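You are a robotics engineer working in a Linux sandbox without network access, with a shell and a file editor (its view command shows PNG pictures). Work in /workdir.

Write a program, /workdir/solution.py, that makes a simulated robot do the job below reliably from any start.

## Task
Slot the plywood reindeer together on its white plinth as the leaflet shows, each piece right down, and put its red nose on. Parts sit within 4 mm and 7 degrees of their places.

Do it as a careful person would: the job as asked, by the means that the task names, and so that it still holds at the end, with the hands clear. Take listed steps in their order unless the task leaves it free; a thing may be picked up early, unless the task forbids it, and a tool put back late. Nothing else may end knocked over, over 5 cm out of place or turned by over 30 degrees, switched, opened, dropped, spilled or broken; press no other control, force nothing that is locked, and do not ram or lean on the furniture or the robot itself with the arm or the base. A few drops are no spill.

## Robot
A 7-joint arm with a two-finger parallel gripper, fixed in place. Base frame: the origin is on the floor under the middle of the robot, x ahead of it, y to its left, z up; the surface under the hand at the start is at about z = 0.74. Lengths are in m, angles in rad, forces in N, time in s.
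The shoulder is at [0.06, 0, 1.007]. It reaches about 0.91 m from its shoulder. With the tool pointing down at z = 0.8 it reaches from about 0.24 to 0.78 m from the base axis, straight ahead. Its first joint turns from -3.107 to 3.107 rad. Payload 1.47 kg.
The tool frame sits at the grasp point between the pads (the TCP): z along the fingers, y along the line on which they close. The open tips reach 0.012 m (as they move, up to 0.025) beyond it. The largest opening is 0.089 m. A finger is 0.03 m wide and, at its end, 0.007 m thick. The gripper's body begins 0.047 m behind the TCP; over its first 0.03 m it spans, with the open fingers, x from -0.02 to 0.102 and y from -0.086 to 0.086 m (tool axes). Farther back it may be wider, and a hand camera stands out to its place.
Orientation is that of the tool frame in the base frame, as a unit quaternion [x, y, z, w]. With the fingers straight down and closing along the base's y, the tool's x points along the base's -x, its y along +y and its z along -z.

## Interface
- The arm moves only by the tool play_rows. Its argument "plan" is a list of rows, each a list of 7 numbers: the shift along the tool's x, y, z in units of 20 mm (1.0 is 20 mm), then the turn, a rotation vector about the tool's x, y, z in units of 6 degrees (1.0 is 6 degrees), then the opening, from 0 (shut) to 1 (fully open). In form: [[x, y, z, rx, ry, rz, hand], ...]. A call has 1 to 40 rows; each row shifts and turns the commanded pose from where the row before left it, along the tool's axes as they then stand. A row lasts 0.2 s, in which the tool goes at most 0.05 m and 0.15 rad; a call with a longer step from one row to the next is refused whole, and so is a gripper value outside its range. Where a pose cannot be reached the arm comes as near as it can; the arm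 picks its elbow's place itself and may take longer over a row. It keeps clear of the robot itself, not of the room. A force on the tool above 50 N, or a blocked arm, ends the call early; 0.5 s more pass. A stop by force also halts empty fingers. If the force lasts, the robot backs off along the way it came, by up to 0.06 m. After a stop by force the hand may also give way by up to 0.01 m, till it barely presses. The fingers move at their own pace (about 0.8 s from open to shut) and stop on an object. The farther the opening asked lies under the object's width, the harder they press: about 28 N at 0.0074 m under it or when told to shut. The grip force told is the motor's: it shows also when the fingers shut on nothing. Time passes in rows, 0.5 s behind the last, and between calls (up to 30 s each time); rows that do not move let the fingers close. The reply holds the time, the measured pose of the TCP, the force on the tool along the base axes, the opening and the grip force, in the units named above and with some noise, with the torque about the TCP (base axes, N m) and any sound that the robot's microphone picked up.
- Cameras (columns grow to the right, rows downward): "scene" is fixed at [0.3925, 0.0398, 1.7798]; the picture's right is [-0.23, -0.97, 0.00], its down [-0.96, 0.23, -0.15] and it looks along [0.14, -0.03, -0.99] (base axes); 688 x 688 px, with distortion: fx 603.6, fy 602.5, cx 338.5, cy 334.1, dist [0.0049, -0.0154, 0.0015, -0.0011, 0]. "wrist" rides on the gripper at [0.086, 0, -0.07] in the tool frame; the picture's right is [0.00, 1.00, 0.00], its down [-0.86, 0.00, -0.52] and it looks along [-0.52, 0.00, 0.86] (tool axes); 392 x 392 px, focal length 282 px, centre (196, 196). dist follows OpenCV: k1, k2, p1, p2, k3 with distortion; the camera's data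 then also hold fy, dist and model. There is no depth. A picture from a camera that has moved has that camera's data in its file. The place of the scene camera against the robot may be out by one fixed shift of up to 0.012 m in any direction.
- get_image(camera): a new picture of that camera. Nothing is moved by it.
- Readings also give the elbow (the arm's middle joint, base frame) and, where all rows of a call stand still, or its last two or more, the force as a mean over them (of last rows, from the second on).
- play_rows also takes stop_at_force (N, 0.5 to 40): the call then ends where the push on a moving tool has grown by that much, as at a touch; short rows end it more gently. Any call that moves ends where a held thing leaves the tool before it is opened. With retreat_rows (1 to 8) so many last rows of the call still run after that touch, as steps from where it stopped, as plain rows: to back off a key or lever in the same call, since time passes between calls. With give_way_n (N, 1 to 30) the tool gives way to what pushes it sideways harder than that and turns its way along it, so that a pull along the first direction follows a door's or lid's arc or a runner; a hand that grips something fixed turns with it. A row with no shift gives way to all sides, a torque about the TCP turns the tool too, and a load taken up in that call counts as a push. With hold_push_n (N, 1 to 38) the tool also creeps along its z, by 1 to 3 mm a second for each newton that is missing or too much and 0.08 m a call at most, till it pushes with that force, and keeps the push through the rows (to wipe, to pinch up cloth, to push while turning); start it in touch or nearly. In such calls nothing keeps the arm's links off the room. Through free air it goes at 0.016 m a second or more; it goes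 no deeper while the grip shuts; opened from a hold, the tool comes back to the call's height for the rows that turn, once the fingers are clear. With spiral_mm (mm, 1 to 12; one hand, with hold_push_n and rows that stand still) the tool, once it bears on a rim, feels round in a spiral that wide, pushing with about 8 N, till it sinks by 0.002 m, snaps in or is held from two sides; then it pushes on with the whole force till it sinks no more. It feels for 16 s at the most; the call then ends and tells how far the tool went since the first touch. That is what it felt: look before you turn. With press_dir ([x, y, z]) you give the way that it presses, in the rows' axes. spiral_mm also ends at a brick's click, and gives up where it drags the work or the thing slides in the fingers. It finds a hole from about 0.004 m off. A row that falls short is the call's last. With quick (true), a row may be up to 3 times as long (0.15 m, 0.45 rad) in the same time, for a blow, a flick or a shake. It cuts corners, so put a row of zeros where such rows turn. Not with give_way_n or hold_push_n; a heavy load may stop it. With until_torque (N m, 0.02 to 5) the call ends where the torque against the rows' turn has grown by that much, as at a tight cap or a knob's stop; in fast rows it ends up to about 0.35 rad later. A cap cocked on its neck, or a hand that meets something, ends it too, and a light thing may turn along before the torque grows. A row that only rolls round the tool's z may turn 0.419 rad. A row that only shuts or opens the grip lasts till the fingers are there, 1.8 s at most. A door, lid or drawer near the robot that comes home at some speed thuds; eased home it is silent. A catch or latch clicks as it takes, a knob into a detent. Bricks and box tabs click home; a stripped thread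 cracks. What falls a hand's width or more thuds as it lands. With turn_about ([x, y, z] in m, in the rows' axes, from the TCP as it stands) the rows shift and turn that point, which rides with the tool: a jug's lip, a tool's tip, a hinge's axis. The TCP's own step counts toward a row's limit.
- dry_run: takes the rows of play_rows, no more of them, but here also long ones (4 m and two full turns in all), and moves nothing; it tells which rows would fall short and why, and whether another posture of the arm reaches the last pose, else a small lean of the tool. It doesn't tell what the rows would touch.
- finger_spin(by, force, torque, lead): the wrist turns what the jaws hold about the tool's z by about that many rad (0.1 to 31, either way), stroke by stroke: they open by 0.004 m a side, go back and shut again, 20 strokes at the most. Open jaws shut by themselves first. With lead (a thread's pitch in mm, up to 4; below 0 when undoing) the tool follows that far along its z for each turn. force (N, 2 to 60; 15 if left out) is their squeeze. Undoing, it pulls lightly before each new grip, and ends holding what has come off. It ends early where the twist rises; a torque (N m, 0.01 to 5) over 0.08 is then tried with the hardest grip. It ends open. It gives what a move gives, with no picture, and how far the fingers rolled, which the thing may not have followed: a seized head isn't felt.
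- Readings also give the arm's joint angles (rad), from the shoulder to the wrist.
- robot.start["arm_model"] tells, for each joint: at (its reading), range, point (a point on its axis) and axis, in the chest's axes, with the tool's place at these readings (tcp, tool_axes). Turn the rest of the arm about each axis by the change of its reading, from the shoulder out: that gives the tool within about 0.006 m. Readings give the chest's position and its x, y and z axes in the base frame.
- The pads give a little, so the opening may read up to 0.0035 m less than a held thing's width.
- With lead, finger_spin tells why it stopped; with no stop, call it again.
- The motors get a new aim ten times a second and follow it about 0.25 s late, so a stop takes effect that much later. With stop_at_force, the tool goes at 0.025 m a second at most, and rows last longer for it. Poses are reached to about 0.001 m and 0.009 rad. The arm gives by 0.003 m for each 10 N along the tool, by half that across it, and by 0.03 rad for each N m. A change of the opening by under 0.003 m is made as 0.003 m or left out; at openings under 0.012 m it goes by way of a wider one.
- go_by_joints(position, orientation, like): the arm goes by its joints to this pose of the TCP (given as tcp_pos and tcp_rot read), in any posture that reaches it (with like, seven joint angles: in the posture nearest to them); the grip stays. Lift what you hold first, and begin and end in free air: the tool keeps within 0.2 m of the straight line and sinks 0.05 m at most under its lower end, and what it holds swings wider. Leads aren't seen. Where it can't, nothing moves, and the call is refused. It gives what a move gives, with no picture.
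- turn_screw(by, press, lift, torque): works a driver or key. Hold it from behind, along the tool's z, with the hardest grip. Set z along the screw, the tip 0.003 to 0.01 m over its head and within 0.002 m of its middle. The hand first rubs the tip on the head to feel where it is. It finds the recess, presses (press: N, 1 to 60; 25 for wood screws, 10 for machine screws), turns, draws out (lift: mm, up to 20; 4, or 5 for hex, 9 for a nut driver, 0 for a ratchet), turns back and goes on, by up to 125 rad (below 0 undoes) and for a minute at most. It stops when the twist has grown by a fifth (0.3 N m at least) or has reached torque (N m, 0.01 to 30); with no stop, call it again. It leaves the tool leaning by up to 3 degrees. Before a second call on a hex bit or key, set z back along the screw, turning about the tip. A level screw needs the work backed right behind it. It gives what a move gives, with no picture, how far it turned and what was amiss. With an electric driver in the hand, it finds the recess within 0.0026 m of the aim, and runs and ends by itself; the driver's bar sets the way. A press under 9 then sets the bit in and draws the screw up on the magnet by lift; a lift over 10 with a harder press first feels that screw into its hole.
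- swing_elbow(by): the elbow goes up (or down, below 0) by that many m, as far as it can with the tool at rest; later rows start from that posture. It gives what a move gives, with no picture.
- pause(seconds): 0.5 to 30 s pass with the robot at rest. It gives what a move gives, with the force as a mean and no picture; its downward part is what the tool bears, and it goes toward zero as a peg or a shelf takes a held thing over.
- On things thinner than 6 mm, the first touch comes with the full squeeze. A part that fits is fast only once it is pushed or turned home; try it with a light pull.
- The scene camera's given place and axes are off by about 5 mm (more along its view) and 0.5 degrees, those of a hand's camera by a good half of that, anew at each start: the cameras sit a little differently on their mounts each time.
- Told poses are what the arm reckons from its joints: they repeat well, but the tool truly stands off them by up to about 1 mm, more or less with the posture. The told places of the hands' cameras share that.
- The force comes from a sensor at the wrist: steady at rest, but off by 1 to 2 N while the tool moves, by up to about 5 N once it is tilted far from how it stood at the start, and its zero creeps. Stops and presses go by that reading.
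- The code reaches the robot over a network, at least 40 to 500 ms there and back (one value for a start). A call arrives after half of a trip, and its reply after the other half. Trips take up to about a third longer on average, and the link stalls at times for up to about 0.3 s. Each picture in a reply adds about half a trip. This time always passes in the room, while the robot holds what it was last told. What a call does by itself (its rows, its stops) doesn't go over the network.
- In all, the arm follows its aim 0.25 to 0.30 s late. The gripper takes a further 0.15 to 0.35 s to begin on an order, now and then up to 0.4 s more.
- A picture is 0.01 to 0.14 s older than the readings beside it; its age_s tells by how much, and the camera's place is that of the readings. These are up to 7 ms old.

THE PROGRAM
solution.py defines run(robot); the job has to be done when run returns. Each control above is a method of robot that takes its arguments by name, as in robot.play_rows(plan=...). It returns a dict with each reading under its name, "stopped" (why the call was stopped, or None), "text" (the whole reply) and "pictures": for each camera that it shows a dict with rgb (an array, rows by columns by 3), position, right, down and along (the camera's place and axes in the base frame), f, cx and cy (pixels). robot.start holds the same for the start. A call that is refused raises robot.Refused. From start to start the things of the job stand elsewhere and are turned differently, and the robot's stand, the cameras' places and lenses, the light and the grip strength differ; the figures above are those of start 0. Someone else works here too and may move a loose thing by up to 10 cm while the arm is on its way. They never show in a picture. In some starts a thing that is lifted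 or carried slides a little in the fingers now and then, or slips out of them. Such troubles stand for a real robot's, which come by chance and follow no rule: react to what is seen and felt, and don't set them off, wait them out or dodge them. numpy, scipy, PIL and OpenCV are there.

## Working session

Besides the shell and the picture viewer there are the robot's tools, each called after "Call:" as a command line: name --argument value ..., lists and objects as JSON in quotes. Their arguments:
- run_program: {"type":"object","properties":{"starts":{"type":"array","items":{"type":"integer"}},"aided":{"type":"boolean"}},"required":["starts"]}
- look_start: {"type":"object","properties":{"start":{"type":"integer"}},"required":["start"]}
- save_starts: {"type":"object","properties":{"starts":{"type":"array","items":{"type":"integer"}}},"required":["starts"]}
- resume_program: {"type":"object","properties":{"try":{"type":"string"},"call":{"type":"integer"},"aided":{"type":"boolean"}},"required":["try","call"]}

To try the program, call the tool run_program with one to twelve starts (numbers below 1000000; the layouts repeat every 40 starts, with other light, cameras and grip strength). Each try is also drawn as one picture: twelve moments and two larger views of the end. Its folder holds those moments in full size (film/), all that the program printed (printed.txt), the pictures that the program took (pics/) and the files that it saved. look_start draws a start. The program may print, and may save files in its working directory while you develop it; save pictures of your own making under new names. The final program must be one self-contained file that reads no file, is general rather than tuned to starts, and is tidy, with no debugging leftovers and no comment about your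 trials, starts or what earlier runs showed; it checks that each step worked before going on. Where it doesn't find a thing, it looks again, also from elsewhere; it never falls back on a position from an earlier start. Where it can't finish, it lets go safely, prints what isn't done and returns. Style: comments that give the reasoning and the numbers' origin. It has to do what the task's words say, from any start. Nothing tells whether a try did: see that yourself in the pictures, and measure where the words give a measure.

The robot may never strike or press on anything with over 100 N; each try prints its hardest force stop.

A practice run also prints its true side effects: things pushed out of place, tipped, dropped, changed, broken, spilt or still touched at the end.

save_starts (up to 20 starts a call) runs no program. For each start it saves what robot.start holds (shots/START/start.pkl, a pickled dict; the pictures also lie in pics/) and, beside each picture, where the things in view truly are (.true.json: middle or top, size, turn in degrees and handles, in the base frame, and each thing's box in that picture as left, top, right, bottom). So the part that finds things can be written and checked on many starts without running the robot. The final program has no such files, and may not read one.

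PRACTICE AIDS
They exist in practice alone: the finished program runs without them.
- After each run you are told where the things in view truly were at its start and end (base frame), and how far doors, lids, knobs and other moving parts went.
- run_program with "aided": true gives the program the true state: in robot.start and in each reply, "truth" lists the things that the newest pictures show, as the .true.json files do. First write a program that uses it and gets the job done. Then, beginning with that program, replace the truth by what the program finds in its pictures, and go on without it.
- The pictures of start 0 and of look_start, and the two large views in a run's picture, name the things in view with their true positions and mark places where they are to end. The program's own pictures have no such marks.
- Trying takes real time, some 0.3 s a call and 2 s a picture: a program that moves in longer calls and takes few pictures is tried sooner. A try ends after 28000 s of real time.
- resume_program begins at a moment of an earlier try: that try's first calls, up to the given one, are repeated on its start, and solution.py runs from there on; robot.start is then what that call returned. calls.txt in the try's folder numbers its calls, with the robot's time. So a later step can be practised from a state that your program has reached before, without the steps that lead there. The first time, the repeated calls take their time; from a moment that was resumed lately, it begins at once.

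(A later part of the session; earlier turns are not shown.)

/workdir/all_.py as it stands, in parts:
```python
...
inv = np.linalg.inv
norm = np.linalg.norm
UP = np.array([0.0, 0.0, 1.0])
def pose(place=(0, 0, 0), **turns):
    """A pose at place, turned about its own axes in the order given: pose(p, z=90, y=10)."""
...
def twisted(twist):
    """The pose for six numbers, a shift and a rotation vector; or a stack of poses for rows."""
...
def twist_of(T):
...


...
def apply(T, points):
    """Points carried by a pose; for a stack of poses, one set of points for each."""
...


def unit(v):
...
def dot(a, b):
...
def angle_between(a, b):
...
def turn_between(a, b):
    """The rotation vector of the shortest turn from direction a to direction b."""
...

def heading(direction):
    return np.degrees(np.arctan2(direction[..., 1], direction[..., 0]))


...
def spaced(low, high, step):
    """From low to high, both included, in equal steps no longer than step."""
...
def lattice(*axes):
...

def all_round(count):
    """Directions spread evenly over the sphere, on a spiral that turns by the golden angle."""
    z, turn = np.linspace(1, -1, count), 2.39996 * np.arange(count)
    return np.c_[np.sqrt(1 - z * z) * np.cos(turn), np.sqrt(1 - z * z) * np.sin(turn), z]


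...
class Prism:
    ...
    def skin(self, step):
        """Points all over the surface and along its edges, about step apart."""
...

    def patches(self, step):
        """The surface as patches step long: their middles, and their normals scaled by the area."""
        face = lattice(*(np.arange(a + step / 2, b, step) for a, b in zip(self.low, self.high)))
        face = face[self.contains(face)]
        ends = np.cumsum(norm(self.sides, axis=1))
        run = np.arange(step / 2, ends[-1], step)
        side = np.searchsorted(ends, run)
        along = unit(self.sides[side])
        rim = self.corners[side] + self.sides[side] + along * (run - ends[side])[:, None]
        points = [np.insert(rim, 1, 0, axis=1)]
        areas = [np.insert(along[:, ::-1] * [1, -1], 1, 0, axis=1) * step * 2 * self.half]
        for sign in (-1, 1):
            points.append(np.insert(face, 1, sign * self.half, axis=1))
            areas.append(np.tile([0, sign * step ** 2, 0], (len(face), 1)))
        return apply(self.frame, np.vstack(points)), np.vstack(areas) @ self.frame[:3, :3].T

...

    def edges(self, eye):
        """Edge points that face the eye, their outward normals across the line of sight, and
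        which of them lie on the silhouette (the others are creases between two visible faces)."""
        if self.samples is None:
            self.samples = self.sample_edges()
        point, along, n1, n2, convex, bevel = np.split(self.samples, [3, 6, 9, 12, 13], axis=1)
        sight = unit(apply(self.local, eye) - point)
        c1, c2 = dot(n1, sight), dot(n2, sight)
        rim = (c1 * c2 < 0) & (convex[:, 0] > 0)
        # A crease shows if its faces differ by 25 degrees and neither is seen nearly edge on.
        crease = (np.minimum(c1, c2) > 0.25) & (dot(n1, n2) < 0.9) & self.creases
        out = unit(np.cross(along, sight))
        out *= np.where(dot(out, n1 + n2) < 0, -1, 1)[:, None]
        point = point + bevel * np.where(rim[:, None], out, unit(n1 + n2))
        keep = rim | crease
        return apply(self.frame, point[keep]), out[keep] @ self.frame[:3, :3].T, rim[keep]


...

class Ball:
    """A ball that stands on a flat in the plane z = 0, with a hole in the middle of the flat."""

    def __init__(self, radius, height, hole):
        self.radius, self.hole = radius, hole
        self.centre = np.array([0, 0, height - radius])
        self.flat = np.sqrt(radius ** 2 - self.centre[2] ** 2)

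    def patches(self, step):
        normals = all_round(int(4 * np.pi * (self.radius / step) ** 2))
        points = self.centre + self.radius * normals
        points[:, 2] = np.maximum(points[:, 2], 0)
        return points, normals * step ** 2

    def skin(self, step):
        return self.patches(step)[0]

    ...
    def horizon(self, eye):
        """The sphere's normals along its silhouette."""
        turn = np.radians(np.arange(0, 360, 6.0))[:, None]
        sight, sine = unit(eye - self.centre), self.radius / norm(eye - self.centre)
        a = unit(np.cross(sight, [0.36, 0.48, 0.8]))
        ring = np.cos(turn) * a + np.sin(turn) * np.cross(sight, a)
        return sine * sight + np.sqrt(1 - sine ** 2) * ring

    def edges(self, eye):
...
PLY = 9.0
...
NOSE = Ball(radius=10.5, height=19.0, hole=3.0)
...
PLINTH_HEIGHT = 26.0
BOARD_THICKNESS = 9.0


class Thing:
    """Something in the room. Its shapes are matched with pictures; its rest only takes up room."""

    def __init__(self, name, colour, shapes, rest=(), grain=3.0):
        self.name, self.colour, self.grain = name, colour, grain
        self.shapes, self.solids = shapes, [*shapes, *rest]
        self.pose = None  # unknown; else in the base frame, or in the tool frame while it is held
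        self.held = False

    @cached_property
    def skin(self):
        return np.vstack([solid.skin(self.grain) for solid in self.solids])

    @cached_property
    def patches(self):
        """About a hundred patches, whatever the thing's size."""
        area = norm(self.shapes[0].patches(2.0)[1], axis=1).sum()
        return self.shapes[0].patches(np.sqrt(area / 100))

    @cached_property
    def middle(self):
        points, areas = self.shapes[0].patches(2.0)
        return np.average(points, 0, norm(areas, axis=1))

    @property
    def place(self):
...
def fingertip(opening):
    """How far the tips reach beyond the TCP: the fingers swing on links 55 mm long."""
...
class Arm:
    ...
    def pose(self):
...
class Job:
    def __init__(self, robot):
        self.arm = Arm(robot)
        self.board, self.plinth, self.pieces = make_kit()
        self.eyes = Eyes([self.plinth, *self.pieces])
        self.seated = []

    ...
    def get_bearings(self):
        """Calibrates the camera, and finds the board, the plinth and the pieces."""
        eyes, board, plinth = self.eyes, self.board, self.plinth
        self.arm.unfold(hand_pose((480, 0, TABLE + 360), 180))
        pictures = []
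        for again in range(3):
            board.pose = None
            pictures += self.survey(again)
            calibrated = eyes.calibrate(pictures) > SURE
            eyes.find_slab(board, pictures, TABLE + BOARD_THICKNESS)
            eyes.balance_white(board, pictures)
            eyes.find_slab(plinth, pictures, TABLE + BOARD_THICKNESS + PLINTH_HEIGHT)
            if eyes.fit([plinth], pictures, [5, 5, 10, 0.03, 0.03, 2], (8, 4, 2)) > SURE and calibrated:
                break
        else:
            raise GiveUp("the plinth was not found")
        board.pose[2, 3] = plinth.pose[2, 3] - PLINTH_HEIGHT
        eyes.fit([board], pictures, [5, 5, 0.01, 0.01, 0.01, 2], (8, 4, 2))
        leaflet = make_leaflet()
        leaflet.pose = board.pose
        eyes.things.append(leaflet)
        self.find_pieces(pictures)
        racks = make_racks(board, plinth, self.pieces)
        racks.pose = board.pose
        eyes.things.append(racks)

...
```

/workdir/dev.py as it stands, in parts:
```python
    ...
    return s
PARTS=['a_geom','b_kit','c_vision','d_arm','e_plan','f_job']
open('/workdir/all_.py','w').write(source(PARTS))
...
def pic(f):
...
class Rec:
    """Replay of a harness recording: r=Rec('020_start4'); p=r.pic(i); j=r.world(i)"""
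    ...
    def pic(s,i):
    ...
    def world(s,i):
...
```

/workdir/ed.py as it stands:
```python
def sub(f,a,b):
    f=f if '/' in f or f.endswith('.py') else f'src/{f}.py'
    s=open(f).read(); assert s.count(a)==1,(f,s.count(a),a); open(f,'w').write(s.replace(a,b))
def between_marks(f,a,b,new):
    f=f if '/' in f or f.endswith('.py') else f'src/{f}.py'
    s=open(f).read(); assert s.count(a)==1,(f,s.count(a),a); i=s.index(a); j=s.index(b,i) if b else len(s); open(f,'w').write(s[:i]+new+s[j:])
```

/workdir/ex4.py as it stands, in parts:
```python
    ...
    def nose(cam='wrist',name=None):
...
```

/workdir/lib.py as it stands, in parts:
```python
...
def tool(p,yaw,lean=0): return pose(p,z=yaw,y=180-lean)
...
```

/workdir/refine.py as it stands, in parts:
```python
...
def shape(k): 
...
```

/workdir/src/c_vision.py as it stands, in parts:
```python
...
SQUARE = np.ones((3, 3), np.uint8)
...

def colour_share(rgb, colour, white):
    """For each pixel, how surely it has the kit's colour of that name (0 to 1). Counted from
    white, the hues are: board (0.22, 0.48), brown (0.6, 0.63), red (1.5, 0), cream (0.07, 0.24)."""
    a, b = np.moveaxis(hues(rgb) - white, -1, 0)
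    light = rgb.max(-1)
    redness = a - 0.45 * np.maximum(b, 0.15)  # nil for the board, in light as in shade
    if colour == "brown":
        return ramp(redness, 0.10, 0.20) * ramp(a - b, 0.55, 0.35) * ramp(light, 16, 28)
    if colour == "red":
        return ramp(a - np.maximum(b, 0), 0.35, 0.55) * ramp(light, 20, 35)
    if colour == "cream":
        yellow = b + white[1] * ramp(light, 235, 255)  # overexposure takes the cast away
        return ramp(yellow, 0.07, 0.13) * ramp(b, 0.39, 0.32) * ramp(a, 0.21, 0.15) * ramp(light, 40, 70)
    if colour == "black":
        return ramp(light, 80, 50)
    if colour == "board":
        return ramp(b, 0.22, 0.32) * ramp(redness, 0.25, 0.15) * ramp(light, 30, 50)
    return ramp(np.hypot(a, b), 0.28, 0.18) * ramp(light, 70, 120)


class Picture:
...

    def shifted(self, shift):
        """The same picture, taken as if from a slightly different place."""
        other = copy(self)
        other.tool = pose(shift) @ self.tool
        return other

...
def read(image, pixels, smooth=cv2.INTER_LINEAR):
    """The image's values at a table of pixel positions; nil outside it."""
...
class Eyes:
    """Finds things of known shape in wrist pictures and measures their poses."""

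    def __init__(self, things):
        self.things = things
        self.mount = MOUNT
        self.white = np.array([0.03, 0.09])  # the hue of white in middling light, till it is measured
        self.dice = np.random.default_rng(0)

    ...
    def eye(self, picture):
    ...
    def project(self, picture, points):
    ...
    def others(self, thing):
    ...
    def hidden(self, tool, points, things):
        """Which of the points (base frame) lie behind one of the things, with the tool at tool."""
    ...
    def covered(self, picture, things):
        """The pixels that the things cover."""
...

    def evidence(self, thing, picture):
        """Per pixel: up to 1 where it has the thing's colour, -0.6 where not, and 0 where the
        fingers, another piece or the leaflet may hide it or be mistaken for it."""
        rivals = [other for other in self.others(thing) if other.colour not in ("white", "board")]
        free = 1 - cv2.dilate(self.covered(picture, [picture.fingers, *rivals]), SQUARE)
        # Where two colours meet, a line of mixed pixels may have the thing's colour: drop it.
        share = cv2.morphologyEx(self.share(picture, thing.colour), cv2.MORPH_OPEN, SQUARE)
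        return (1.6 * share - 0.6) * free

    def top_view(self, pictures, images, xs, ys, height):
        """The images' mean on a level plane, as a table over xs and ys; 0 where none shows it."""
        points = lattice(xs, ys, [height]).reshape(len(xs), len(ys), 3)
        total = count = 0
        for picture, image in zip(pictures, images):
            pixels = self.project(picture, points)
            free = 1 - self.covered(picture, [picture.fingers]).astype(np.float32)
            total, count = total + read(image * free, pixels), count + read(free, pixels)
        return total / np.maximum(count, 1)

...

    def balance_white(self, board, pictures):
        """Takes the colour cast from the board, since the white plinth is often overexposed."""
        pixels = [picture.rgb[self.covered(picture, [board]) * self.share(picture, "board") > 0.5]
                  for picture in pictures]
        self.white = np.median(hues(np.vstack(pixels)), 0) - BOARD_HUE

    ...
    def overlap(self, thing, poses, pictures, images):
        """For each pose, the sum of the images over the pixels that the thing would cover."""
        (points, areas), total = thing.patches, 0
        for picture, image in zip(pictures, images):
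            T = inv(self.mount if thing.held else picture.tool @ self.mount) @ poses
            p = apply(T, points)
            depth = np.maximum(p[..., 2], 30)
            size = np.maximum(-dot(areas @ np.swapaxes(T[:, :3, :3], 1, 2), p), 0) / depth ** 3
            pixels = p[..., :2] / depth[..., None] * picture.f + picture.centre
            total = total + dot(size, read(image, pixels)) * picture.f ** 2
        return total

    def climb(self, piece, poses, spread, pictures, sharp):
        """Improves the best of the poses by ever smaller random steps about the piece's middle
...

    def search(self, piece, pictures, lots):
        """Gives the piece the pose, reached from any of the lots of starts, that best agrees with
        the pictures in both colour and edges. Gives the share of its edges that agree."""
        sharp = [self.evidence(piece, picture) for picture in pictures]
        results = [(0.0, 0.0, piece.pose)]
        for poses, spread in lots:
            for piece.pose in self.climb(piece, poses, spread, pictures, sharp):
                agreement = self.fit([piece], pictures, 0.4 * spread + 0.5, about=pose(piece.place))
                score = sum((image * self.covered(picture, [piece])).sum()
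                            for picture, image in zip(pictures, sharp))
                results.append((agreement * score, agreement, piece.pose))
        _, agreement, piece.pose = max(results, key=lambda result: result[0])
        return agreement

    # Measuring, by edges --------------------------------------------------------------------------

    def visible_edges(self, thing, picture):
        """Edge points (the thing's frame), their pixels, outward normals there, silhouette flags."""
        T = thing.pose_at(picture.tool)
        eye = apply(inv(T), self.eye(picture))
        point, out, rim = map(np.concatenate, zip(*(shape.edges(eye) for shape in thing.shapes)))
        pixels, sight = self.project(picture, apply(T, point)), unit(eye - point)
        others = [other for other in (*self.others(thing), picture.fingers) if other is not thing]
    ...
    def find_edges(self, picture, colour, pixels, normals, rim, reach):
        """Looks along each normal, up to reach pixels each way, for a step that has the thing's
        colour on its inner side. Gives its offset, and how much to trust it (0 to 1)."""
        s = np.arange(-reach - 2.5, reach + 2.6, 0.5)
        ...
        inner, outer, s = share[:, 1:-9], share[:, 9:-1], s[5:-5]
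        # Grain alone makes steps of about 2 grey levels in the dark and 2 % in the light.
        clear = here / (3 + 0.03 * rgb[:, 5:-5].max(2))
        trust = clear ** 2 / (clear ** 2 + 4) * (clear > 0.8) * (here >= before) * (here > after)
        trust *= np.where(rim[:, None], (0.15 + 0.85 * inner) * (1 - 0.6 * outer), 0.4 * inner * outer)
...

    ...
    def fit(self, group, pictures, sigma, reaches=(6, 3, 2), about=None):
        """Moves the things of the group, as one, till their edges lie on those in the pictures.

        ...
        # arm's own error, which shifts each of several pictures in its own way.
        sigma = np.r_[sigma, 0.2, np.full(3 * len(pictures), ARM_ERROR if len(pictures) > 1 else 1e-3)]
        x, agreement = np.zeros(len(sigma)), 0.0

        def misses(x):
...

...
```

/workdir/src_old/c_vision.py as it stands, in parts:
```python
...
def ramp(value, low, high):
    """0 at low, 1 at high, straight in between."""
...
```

View /workdir/m.png

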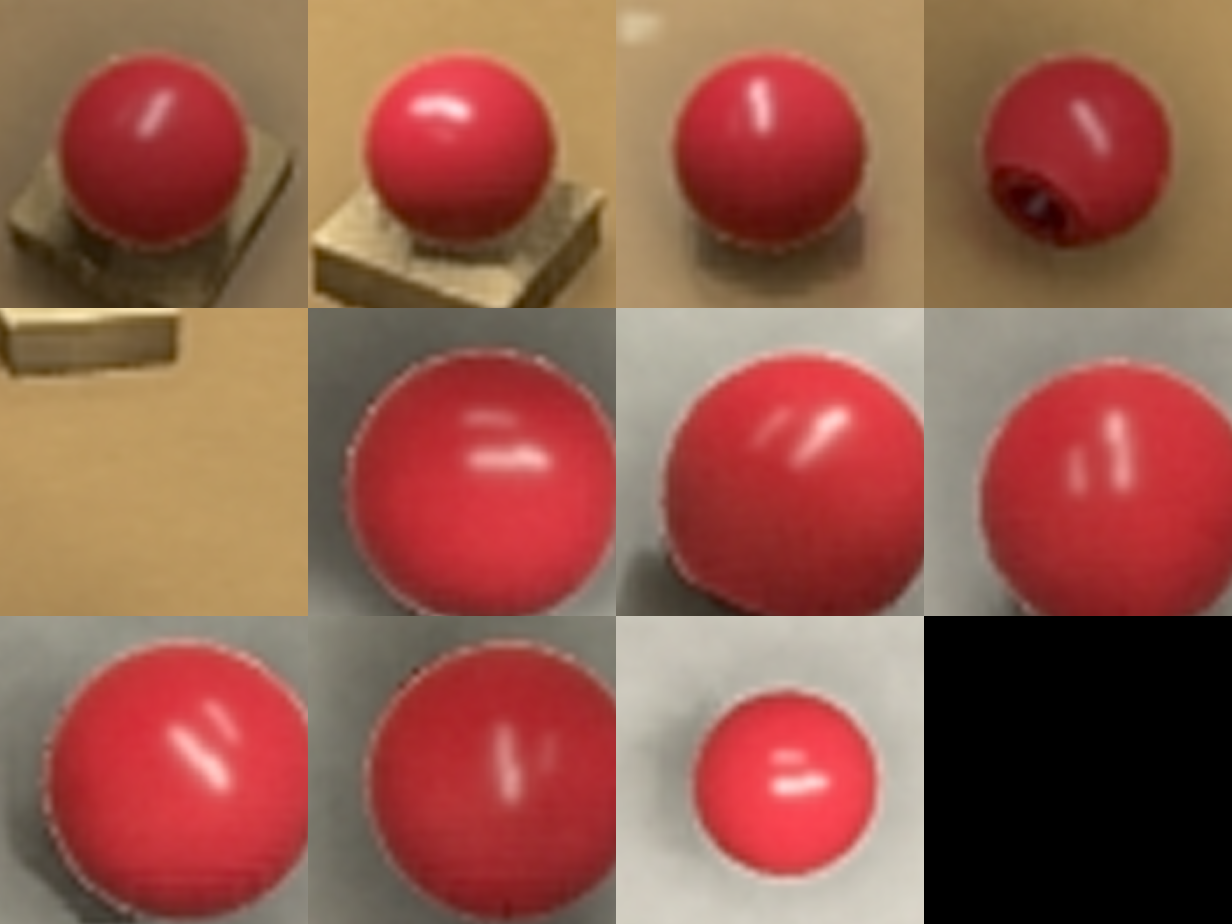

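```bash
cd /workdir && cp -r src src_bak1 && python3 - <<'E'
from ed import *
# ---- geometry
between_marks('a_geom','class Ball:','    def patches(self, step):\n        normals','''class Ball:
    """A ball that stands on a flat in the plane z = 0, with a hole in the middle of the flat."""

    def __init__(self, radius, height, hole):
        self.radius, self.hole = radius, hole
        self.centre = np.array([0, 0, height - radius])
        self.flat = np.sqrt(radius ** 2 - self.centre[2] ** 2)

''')
sub('a_geom','''    def edges(self, eye):
        out = self.horizon(eye)
        point = self.centre + self.radius * out
        keep = point[:, 2] > 0
        return point[keep], out[keep], np.ones(keep.sum(), bool)
''','''    def edges(self, eye):
        """The whole sphere's silhouette, so that it serves whichever way the flat is turned."""
        out = self.horizon(eye)
        return self.centre + self.radius * out, out, np.ones(len(out), bool)

    def cut(self, axes, sight, outward):
        """For each axis, how far the flat draws the silhouette in along each outward direction."""
        toward, aside = -axes @ outward.T, abs(axes @ sight)[:, None]
        reach = np.minimum(self.centre[2] / (self.radius * np.hypot(toward, aside) + 1e-9), 1)
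        angle = np.maximum(np.arccos(reach) - np.arctan2(aside, toward), 0)
        return self.radius * (1 - np.cos(angle))
''')
sub('a_geom','''def all_round(count):''','''def circle(radius, count):
    turn = np.linspace(0, 2 * np.pi, count, endpoint=False)
    return radius * np.c_[np.cos(turn), np.sin(turn), 0 * turn]


def all_round(count):''')
sub('a_geom','''        turn = np.radians(np.arange(0, 360, 6.0))[:, None]
        sight, sine = unit(eye - self.centre), self.radius / norm(eye - self.centre)
        a = unit(np.cross(sight, [0.36, 0.48, 0.8]))
        ring = np.cos(turn) * a + np.sin(turn) * np.cross(sight, a)
        return sine * sight + np.sqrt(1 - sine ** 2) * ring
''','''        sight, sine = unit(eye - self.centre), self.radius / norm(eye - self.centre)
        return apply(tipped(sight), circle(np.sqrt(1 - sine ** 2), 60) + sine * UP)
''')
sub('a_geom','''def heading(direction):''','''def tipped(axis):
    """The shortest turn that takes z to the axis, as a pose (or a stack, for several axes)."""
    turn = turn_between(UP, axis + [1e-6, 0, 0])
    return twisted(np.concatenate([0 * turn, turn], -1))


def heading(direction):''')
# ---- kit
sub('b_kit','''    @cached_property
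    def middle(self):''','''    @cached_property
    def core(self):
        """Points 3 mm under the surface. What the thing merely touches stays away from these."""
        points, areas = self.shapes[0].patches(2.5)
        points = points - 3 * unit(areas)
        return points[cKDTree(self.shapes[0].skin(1.0)).query(points)[0] > 2.7]

    @cached_property
    def middle(self):''')
sub('b_kit','''        points, areas = self.shapes[0].patches(2.0)
        return np.average(points, 0, norm(areas, axis=1))
''','''        if isinstance(self.shapes[0], Ball):
            return self.shapes[0].centre
        points, areas = self.shapes[0].patches(2.0)
        return np.average(points, 0, norm(areas, axis=1))
''')
# ---- vision
between_marks('c_vision','    if colour == "cream":','    if colour == "black":','''    if colour == "cream":
        yellow = b + white[1] * ramp(light, 235, 255)  # overexposure takes the cast away
        lit = ramp(b, 0.39, 0.32) * ramp(a, 0.21, 0.15)
        shaded = 0.375 * ramp(redness, 0.05, 0.0)  # lit by the board, it cannot be told from it
        return ramp(yellow, 0.07, 0.13) * ramp(light, 40, 70) * np.maximum(lit, shaded)
''')
sub('c_vision','''    def __init__(self, things):
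        self.things = things
''','''    def __init__(self, board, things):
        self.board, self.things = board, things
''')
between_marks('c_vision','    def evidence(self, thing, picture):','    def top_view(','''    def on_table(self, picture):
        """The pixels that look down on this table; the wall and the next table are cream too."""
        rows, columns = np.indices(picture.rgb.shape[:2])
        camera = inv(self.board.pose) @ picture.tool @ self.mount
        rays = np.dstack([(np.dstack([columns, rows]) - picture.centre) / picture.f, rows * 0 + 1])
        x, y, z = np.moveaxis(rays @ camera[:3, :3].T, -1, 0)
        length = (camera[2, 3] + BOARD_THICKNESS) / np.maximum(-z, 1e-6)
        return (abs(camera[0, 3] + length * x) < TABLE_END) & (camera[1, 3] + length * y < 300)

    def evidence(self, thing, picture):
        """Per pixel: up to 1 where it has the thing's colour, -0.6 where not, and 0 where the
        fingers, another piece or the leaflet may hide it or be mistaken for it."""
        rivals = [other for other in self.others(thing) if other.colour not in ("white", "board")]
        free = 1 - cv2.dilate(self.covered(picture, [picture.fingers, *rivals]), SQUARE)
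        # Where two colours meet, a line of mixed pixels may have the thing's colour: drop it.
        share = cv2.morphologyEx(self.share(picture, thing.colour), cv2.MORPH_OPEN, SQUARE)
        return (1.6 * share - 0.6) * free * self.on_table(picture)

''')
sub('b_kit','BOARD_THICKNESS = 9.0\n','BOARD_THICKNESS = 9.0\nTABLE_END = 650.0  # either side of the board\'s middle; a wall or another table follows\n')
sub('c_vision','''    def balance_white(self, board, pictures):
        """Takes the colour cast from the board, since the white plinth is often overexposed."""
        pixels = [picture.rgb[self.covered(picture, [board]) * self.share(picture, "board") > 0.5]
''','''    def balance_white(self, pictures):
        """Takes the colour cast from the board, since the white plinth is often overexposed."""
        pixels = [picture.rgb[self.covered(picture, [self.board]) * self.share(picture, "board") > 0.5]
''')
sub('c_vision','''            T = inv(self.mount if thing.held else picture.tool @ self.mount) @ poses
''','''            T = inv(picture.tool @ self.mount) @ poses
''')
between_marks('c_vision','    def search(self, piece, pictures, lots):','    # Measuring, by edges','''    def search(self, piece, pictures, lots, possible):
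        """Gives the piece the possible pose, reached from any of the lots of starts, that best
        agrees with the pictures in both colour and edges. Gives the share of edges that agree."""
        sharp = [self.evidence(piece, picture) for picture in pictures]
        results = [(0.0, 0.0, piece.pose)]
        for poses, spread in lots:
            for piece.pose in self.climb(piece, poses, spread, pictures, sharp):
                agreement = self.fit([piece], pictures, 0.4 * spread + 0.5, about=pose(piece.place))
                score = sum((image * self.covered(picture, [piece])).sum()
                            for picture, image in zip(pictures, sharp))
                if possible(piece):
                    results.append((agreement * score, agreement, piece.pose))
        _, agreement, piece.pose = max(results, key=lambda result: result[0])
        return agreement

''')
sub('c_vision','sigma = np.r_[sigma, 0.2, np.full','sigma = np.r_[sigma, 0.5, np.full')
sub('c_vision','''    def shifted(self, shift):''','''    @cached_property
    def steps(self):
        """Per pixel, how plainly an edge passes there (0 to 1)."""
        smooth = cv2.GaussianBlur(self.rgb, (0, 0), 0.7)
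        clear = norm(np.dstack(np.gradient(smooth, axis=(0, 1))), axis=2) / grain(smooth)
        return clear / (clear + 2)

    def shifted(self, shift):''')
sub('c_vision','''def colour_share(rgb''','''def grain(rgb):
    """The steps that grain alone makes: about 3 grey levels in the dark and 3 % in the light."""
    return 3 + 0.03 * rgb.max(-1)


def colour_share(rgb''')
sub('c_vision','''        # Grain alone makes steps of about 2 grey levels in the dark and 2 % in the light.
        clear = here / (3 + 0.03 * rgb[:, 5:-5].max(2))
''','''        clear = here / grain(rgb[:, 5:-5])
''')
s=open('src/c_vision.py').read()
s+='''
    def find_slide(self, piece, before, now):
        """How the held piece has slid and turned between the pads from one picture to the other,
        as a pose in the tool frame. A held plate is seen edge on, too thin to be fitted anew; but
        the steps of shade at its corners can be followed."""
        points, pixels, normals, rim = self.visible_edges(piece, before)
        points = apply(piece.pose, points)
        offset, trust = self.find_edges(before, piece.colour, pixels, normals, rim, 3)
        # Only edges that lie across the fingers tell of a slide. It is mostly straight down.
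        useful = (abs(normals[:, 1]) > 0.5) & (trust > 0.05)
        found = (pixels + offset[:, None] * normals)[useful]
        start = self.project(before, apply(before.tool, points[useful]))
        down = unit(-now.tool[2, :3] * [1, 0, 1])
        fall, aside, turn = lattice(spaced(-2, 45, 0.5), spaced(-3, 3, 1), spaced(-20, 20, 1) * piece.flat).T
        shifts = np.outer(fall, down) + np.outer(aside, np.cross(down, [0, 1, 0]))
        pads = pose((0, 0, fingertip(PLY) - 10))
        moves = pads @ twisted(np.c_[shifts, np.outer(turn, [0, 1, 0])]) @ inv(pads)
        if not useful.any():
            return np.eye(4)
        seen = np.vstack([read(now.steps, found + self.project(now, apply(now.tool @ some, points[useful])) - start)
                          for some in np.array_split(moves, 2)])
        plain = read(before.steps, found[None])[0]
        match = np.minimum(seen, 1.2 * plain) @ plain / (plain @ plain)
        doubt = 0.04 * ((fall != 0) | (aside != 0) | (turn != 0)) + 0.003 * abs(fall) + 0.04 * abs(aside) + 0.012 * abs(turn)
        self.dbg = match[doubt == 0].max(), match[(match - doubt).argmax()], useful.sum()
        return moves[(match - doubt).argmax()]

    def find_axis(self, nose, pictures):
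        """Turns the nose about its centre till its flat explains the pictures: seen from the side
        it cuts the round outline, and from the front it shows as two rings. On a level floor the
        nose stands on its flat or leans by more than 36 degrees."""
        axes = all_round(1500)
        axes = np.vstack([UP, axes[angle_between(axes, UP) > 30]])
        rings = apply(tipped(axes), np.vstack([circle(NOSE.flat, 30), circle(NOSE.hole, 15)]) - NOSE.centre)
        centre, score = nose.place, np.zeros(len(axes))
        for picture in pictures:
            nose.pose = pose(centre - NOSE.centre)
            if self.fit([nose], [picture], [1.5, 1.5, 1.5, 0.01, 0.01, 0.01], (4, 2, 2)) < 0.3:
                continue
            points, pixels, normals, rim = self.visible_edges(nose, picture)
            offset, trust = self.find_edges(picture, nose.colour, pixels, normals, rim, 6)
            sight, scale = unit(self.eye(picture) - nose.place), picture.f / norm(self.eye(picture) - nose.place)
            miss = offset - np.median(offset) + scale * NOSE.cut(axes, sight, unit(points - NOSE.centre))
            score -= np.minimum(miss ** 2, 2) @ trust
            shown = (axes @ sight < -0.3)[:, None] & (norm(np.cross(rings, sight), axis=2) < NOSE.radius - 1)
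            shown &= ~self.hidden(picture.tool, (nose.place + rings + 2 * sight).reshape(-1, 3),
                                  [*self.others(nose), picture.fingers]).reshape(shown.shape)
            score += 3 * dot(read(picture.steps, self.project(picture, nose.place + rings)) - 0.4, shown)
        self.dbg = axes, score
        nose.pose = pose(centre) @ tipped(axes[score.argmax()]) @ pose(-NOSE.centre)
'''
open('src/c_vision.py','w').write(s)
sub('f_job','Eyes([self.plinth, *self.pieces])','Eyes(self.board, [self.plinth, *self.pieces])')
sub('f_job','eyes.balance_white(board, pictures)','eyes.balance_white(pictures)')
E
cat > t19.py <<'E'
from dev import *
# slide measure on recorded pairs: reference = first in-hand picture
for n in sys.argv[1:]:
    r=Rec(n); ref=None
    for i,e in enumerate(r.pics):
        held=[k for k,(T,h) in e['state']['things'].items() if h]
        if not held: ref=None; continue
        def tru(i):
            x=[x for x in r.pics[i]['truth'] or [] if held[0].split()[-1] in x['name'].split()[-1]]
            if not x: return np.full(3,np.nan),np.nan
            x=min(x,key=lambda x:norm(np.array(x['centre'])*1000-r.pics[i]['tool'][:3,3])); return apply(inv(r.pics[i]['tool']),np.array(x['centre'])*1000),x.get('tilt')
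        if ref is None: ref=i; cnt=0; continue
        cnt+=1
        if cnt>2 and cnt%5: continue
        j=r.world(ref); pc=j.held; t0=time.time()
        M=j.eyes.find_slide(pc,r.pic(ref),r.pic(i)); c=apply(pc.pose,(pc.skin.min(0)+pc.skin.max(0))/2)
        print(n,held[0][:6],ref,i,'est',(apply(M,c)-c)[::2].round(1),twist_of(M)[4].round(),'true',(tru(i)[0]-tru(ref)[0])[::2].round(),tru(ref)[1],tru(i)[1],np.array(j.eyes.dbg),f'{time.time()-t0:.1f}s')
E
python3 t19.py 021_start0 021_start2 021_start8 023_start21 021_start1
```

```text
021_start0 front  14 15 est [0. 0.] 0.0 true [0. 0.] 0 0 [ 1.  1. 18.] 0.1s
021_start0 front  14 16 est [0. 0.] 0.0 true [-0.  0.] 0 0 [ 0.99  0.99 18.  ] 0.1s
021_start0 hind l 22 23 est [-0.  1.] 0.0 true [0. 2.] 0 0 [ 0.99  1.09 14.  ] 0.1s
021_start0 body 29 30 est [0. 0.] 0.0 true [0. 0.] 0 0 [ 0.97  0.97 15.  ] 0.1s
021_start0 saddle 36 37 est [-0.3  1.9] -1.0 true [-0.  2.] 0 2 [ 0.51  1.08 15.  ] 0.1s
021_start0 ears 43 44 est [-0.1  0.4] -1.0 true [-0. -0.] 1 0 [ 0.88  0.96 18.  ] 0.1s
021_start0 antler 50 51 est [0. 0.] 0.0 true [ 0. -0.] 0 0 [ 1.01  1.01 45.  ] 0.1s
021_start0 nose 57 58 est [0. 0.] 0.0 true [1. 1.] 0 1 [ 0.85  0.85 39.  ] 0.1s
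021_start2 front  14 15 est [0. 0.] 0.0 true [ 1. -1.] 0 0 [ 0.94  0.94 18.  ] 0.1s
021_start2 front  14 16 est [0. 0.] 0.0 true [-0.  0.] 0 0 [ 0.96  0.96 18.  ] 0.1s
021_start2 hind l 22 23 est [-0. 14.] 2.0 true [1. 5.] 0 1 [ 0.78  1.12 13.  ] 0.1s
021_start2 body 29 30 est [-0.6  2.4] 1.0 true [-1.  3.] 0 2 [ 0.4   1.02 13.  ] 0.1s
021_start2 saddle 36 37 est [0. 0.] 0.0 true [ 1. -0.] 3 2 [ 0.88  0.88 12.  ] 0.1s
021_start2 ears 43 44 est [0. 0.] 0.0 true [-1. -0.] 1 1 [ 0.96  0.96 14.  ] 0.1s
021_start8 front  14 15 est [0.1 7.5] 1.0 true [-0.  7.] 1 0 [ 0.83  1.18 13.  ] 0.1s
021_start8 hind l 21 22 est [0. 0.] 0.0 true [-1.  1.] 0 0 [ 1.12  1.12 11.  ] 0.1s
021_start8 body 28 29 est [0. 0.] 0.0 true [ 1. -0.] 0 1 [ 1.03  1.03 20.  ] 0.1s
021_start8 saddle 35 36 est [-0.2  0.8] -2.0 true [-1.  1.] 0 4 [ 0.62  1.2  15.  ] 0.1s
021_start8 ears 42 43 est [0.4 0.2] 3.0 true [0. 1.] 2 3 [ 0.71  0.97 22.  ] 0.1s
021_start8 antler 49 50 est [0. 0.] 0.0 true [-0.  0.] 0 0 [ 0.96  0.96 52.  ] 0.1s
021_start8 nose 66 67 est [0. 0.] 0.0 true [ 0. -0.] 88 88 [ 0.89  0.89 40.  ] 0.1s
021_start8 nose 66 68 est [0. 0.] 0.0 true [-0. -1.] 88 88 [ 0.89  0.89 40.  ] 0.1s
021_start8 nose 66 71 est [0. 0.] 0.0 true [ 0. -1.] 88 87 [ 0.9  0.9 40. ] 0.1s
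021_start8 nose 66 76 est [0. 0.] 0.0 true [ 0. -1.] 88 88 [ 0.87  0.87 40.  ] 0.1s
023_start21 front  9 10 est [0. 0.] 0.0 true [0. 2.] 0 1 [ 0.88  0.88 14.  ] 0.1s
023_start21 front  9 11 est [0. 0.] 0.0 true [1. 1.] 0 2 [ 0.85  0.85 14.  ] 0.1s
023_start21 front  9 14 est [0. 1.] 1.0 true [1. 1.] 0 3 [ 0.64  0.78 14.  ] 0.1s
023_start21 front  9 19 est [-0.   0.5] 0.0 true [0. 1.] 0 4 [ 0.52  0.79 14.  ] 0.1s
023_start21 front  24 25 est [0.4 3. ] 6.0 true [1. 0.] 0 0 [ 0.74  0.95 14.  ] 0.1s
023_start21 front  24 26 est [0.3 2.5] 4.0 true [1. 1.] 0 1 [ 0.79  0.99 14.  ] 0.1s
023_start21 front  24 29 est [0.1 1.5] 2.0 true [0. 1.] 0 3 [ 0.65  0.96 14.  ] 0.1s
023_start21 front  24 34 est [-0.1 -0.5] -2.0 true [1. 1.] 0 4 [ 0.69  0.97 14.  ] 0.1s
023_start21 front  39 40 est [0.4 3. ] 6.0 true [0. 0.] 0 0 [ 0.85  1.06 15.  ] 0.1s
023_start21 front  39 41 est [0.4 3. ] 6.0 true [1. 0.] 0 1 [ 0.78  1.   15.  ] 0.1s
023_start21 hind l 49 50 est [ 0.1 -0.5] 1.0 true [ 1. -0.] 0 1 [ 1.04  1.11 10.  ] 0.1s
023_start21 body 56 57 est [0. 0.] 0.0 true [-1.  1.] 0 0 [ 1.01  1.01 25.  ] 0.1s
023_start21 saddle 63 64 est [-0.1 -0.4] -1.0 true [-1.  1.] 0 1 [ 0.91  0.97 14.  ] 0.1s
023_start21 ears 70 71 est [0. 0.] 0.0 true [-2. -0.] 1 1 [ 1.08  1.08 11.  ] 0.1s
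023_start21 ears 83 84 est [0. 0.] 0.0 true [-1. -6.] 102 9 [ 0.96  0.96 35.  ] 0.1s
023_start21 antler 90 91 est [0. 0.] 0.0 true [0. 1.] 0 0 [ 0.99  0.99 40.  ] 0.1s
023_start21 nose 97 98 est [0. 0.] 0.0 true [-2. -1.] 0 0 [ 0.81  0.81 40.  ] 0.1s
021_start1 front  14 15 est [-0. -1.] 0.0 true [ 0. -0.] 0 1 [ 1.04  1.12 14.  ] 0.1s
021_start1 hind l 21 22 est [0. 0.] 0.0 true [ 0. -1.] 0 0 [ 1.09  1.09 15.  ] 0.1s
021_start1 body 28 29 est [-0.  -0.5] 0.0 true [ 0. -1.] 0 0 [ 1.06  1.12 17.  ] 0.1s
021_start1 saddle 35 36 est [0. 0.] 0.0 true [-1. -0.] 0 0 [ 0.92  0.92 14.  ] 0.1s
021_start1 ears 52 53 est [-0.5 -0.4] -4.0 true [ 0. -0.] 0 0 [ 0.8   0.97 13.  ] 0.1s
021_start1 antler 59 60 est [0. 0.] 0.0 true [-1. -1.] 0 0 [ 1.02  1.02 37.  ] 0.1s
021_start1 nose 66 67 est [0. 0.] 0.0 true [-0. -1.] 1 1 [ 0.77  0.77 40.  ] 0.1s
```

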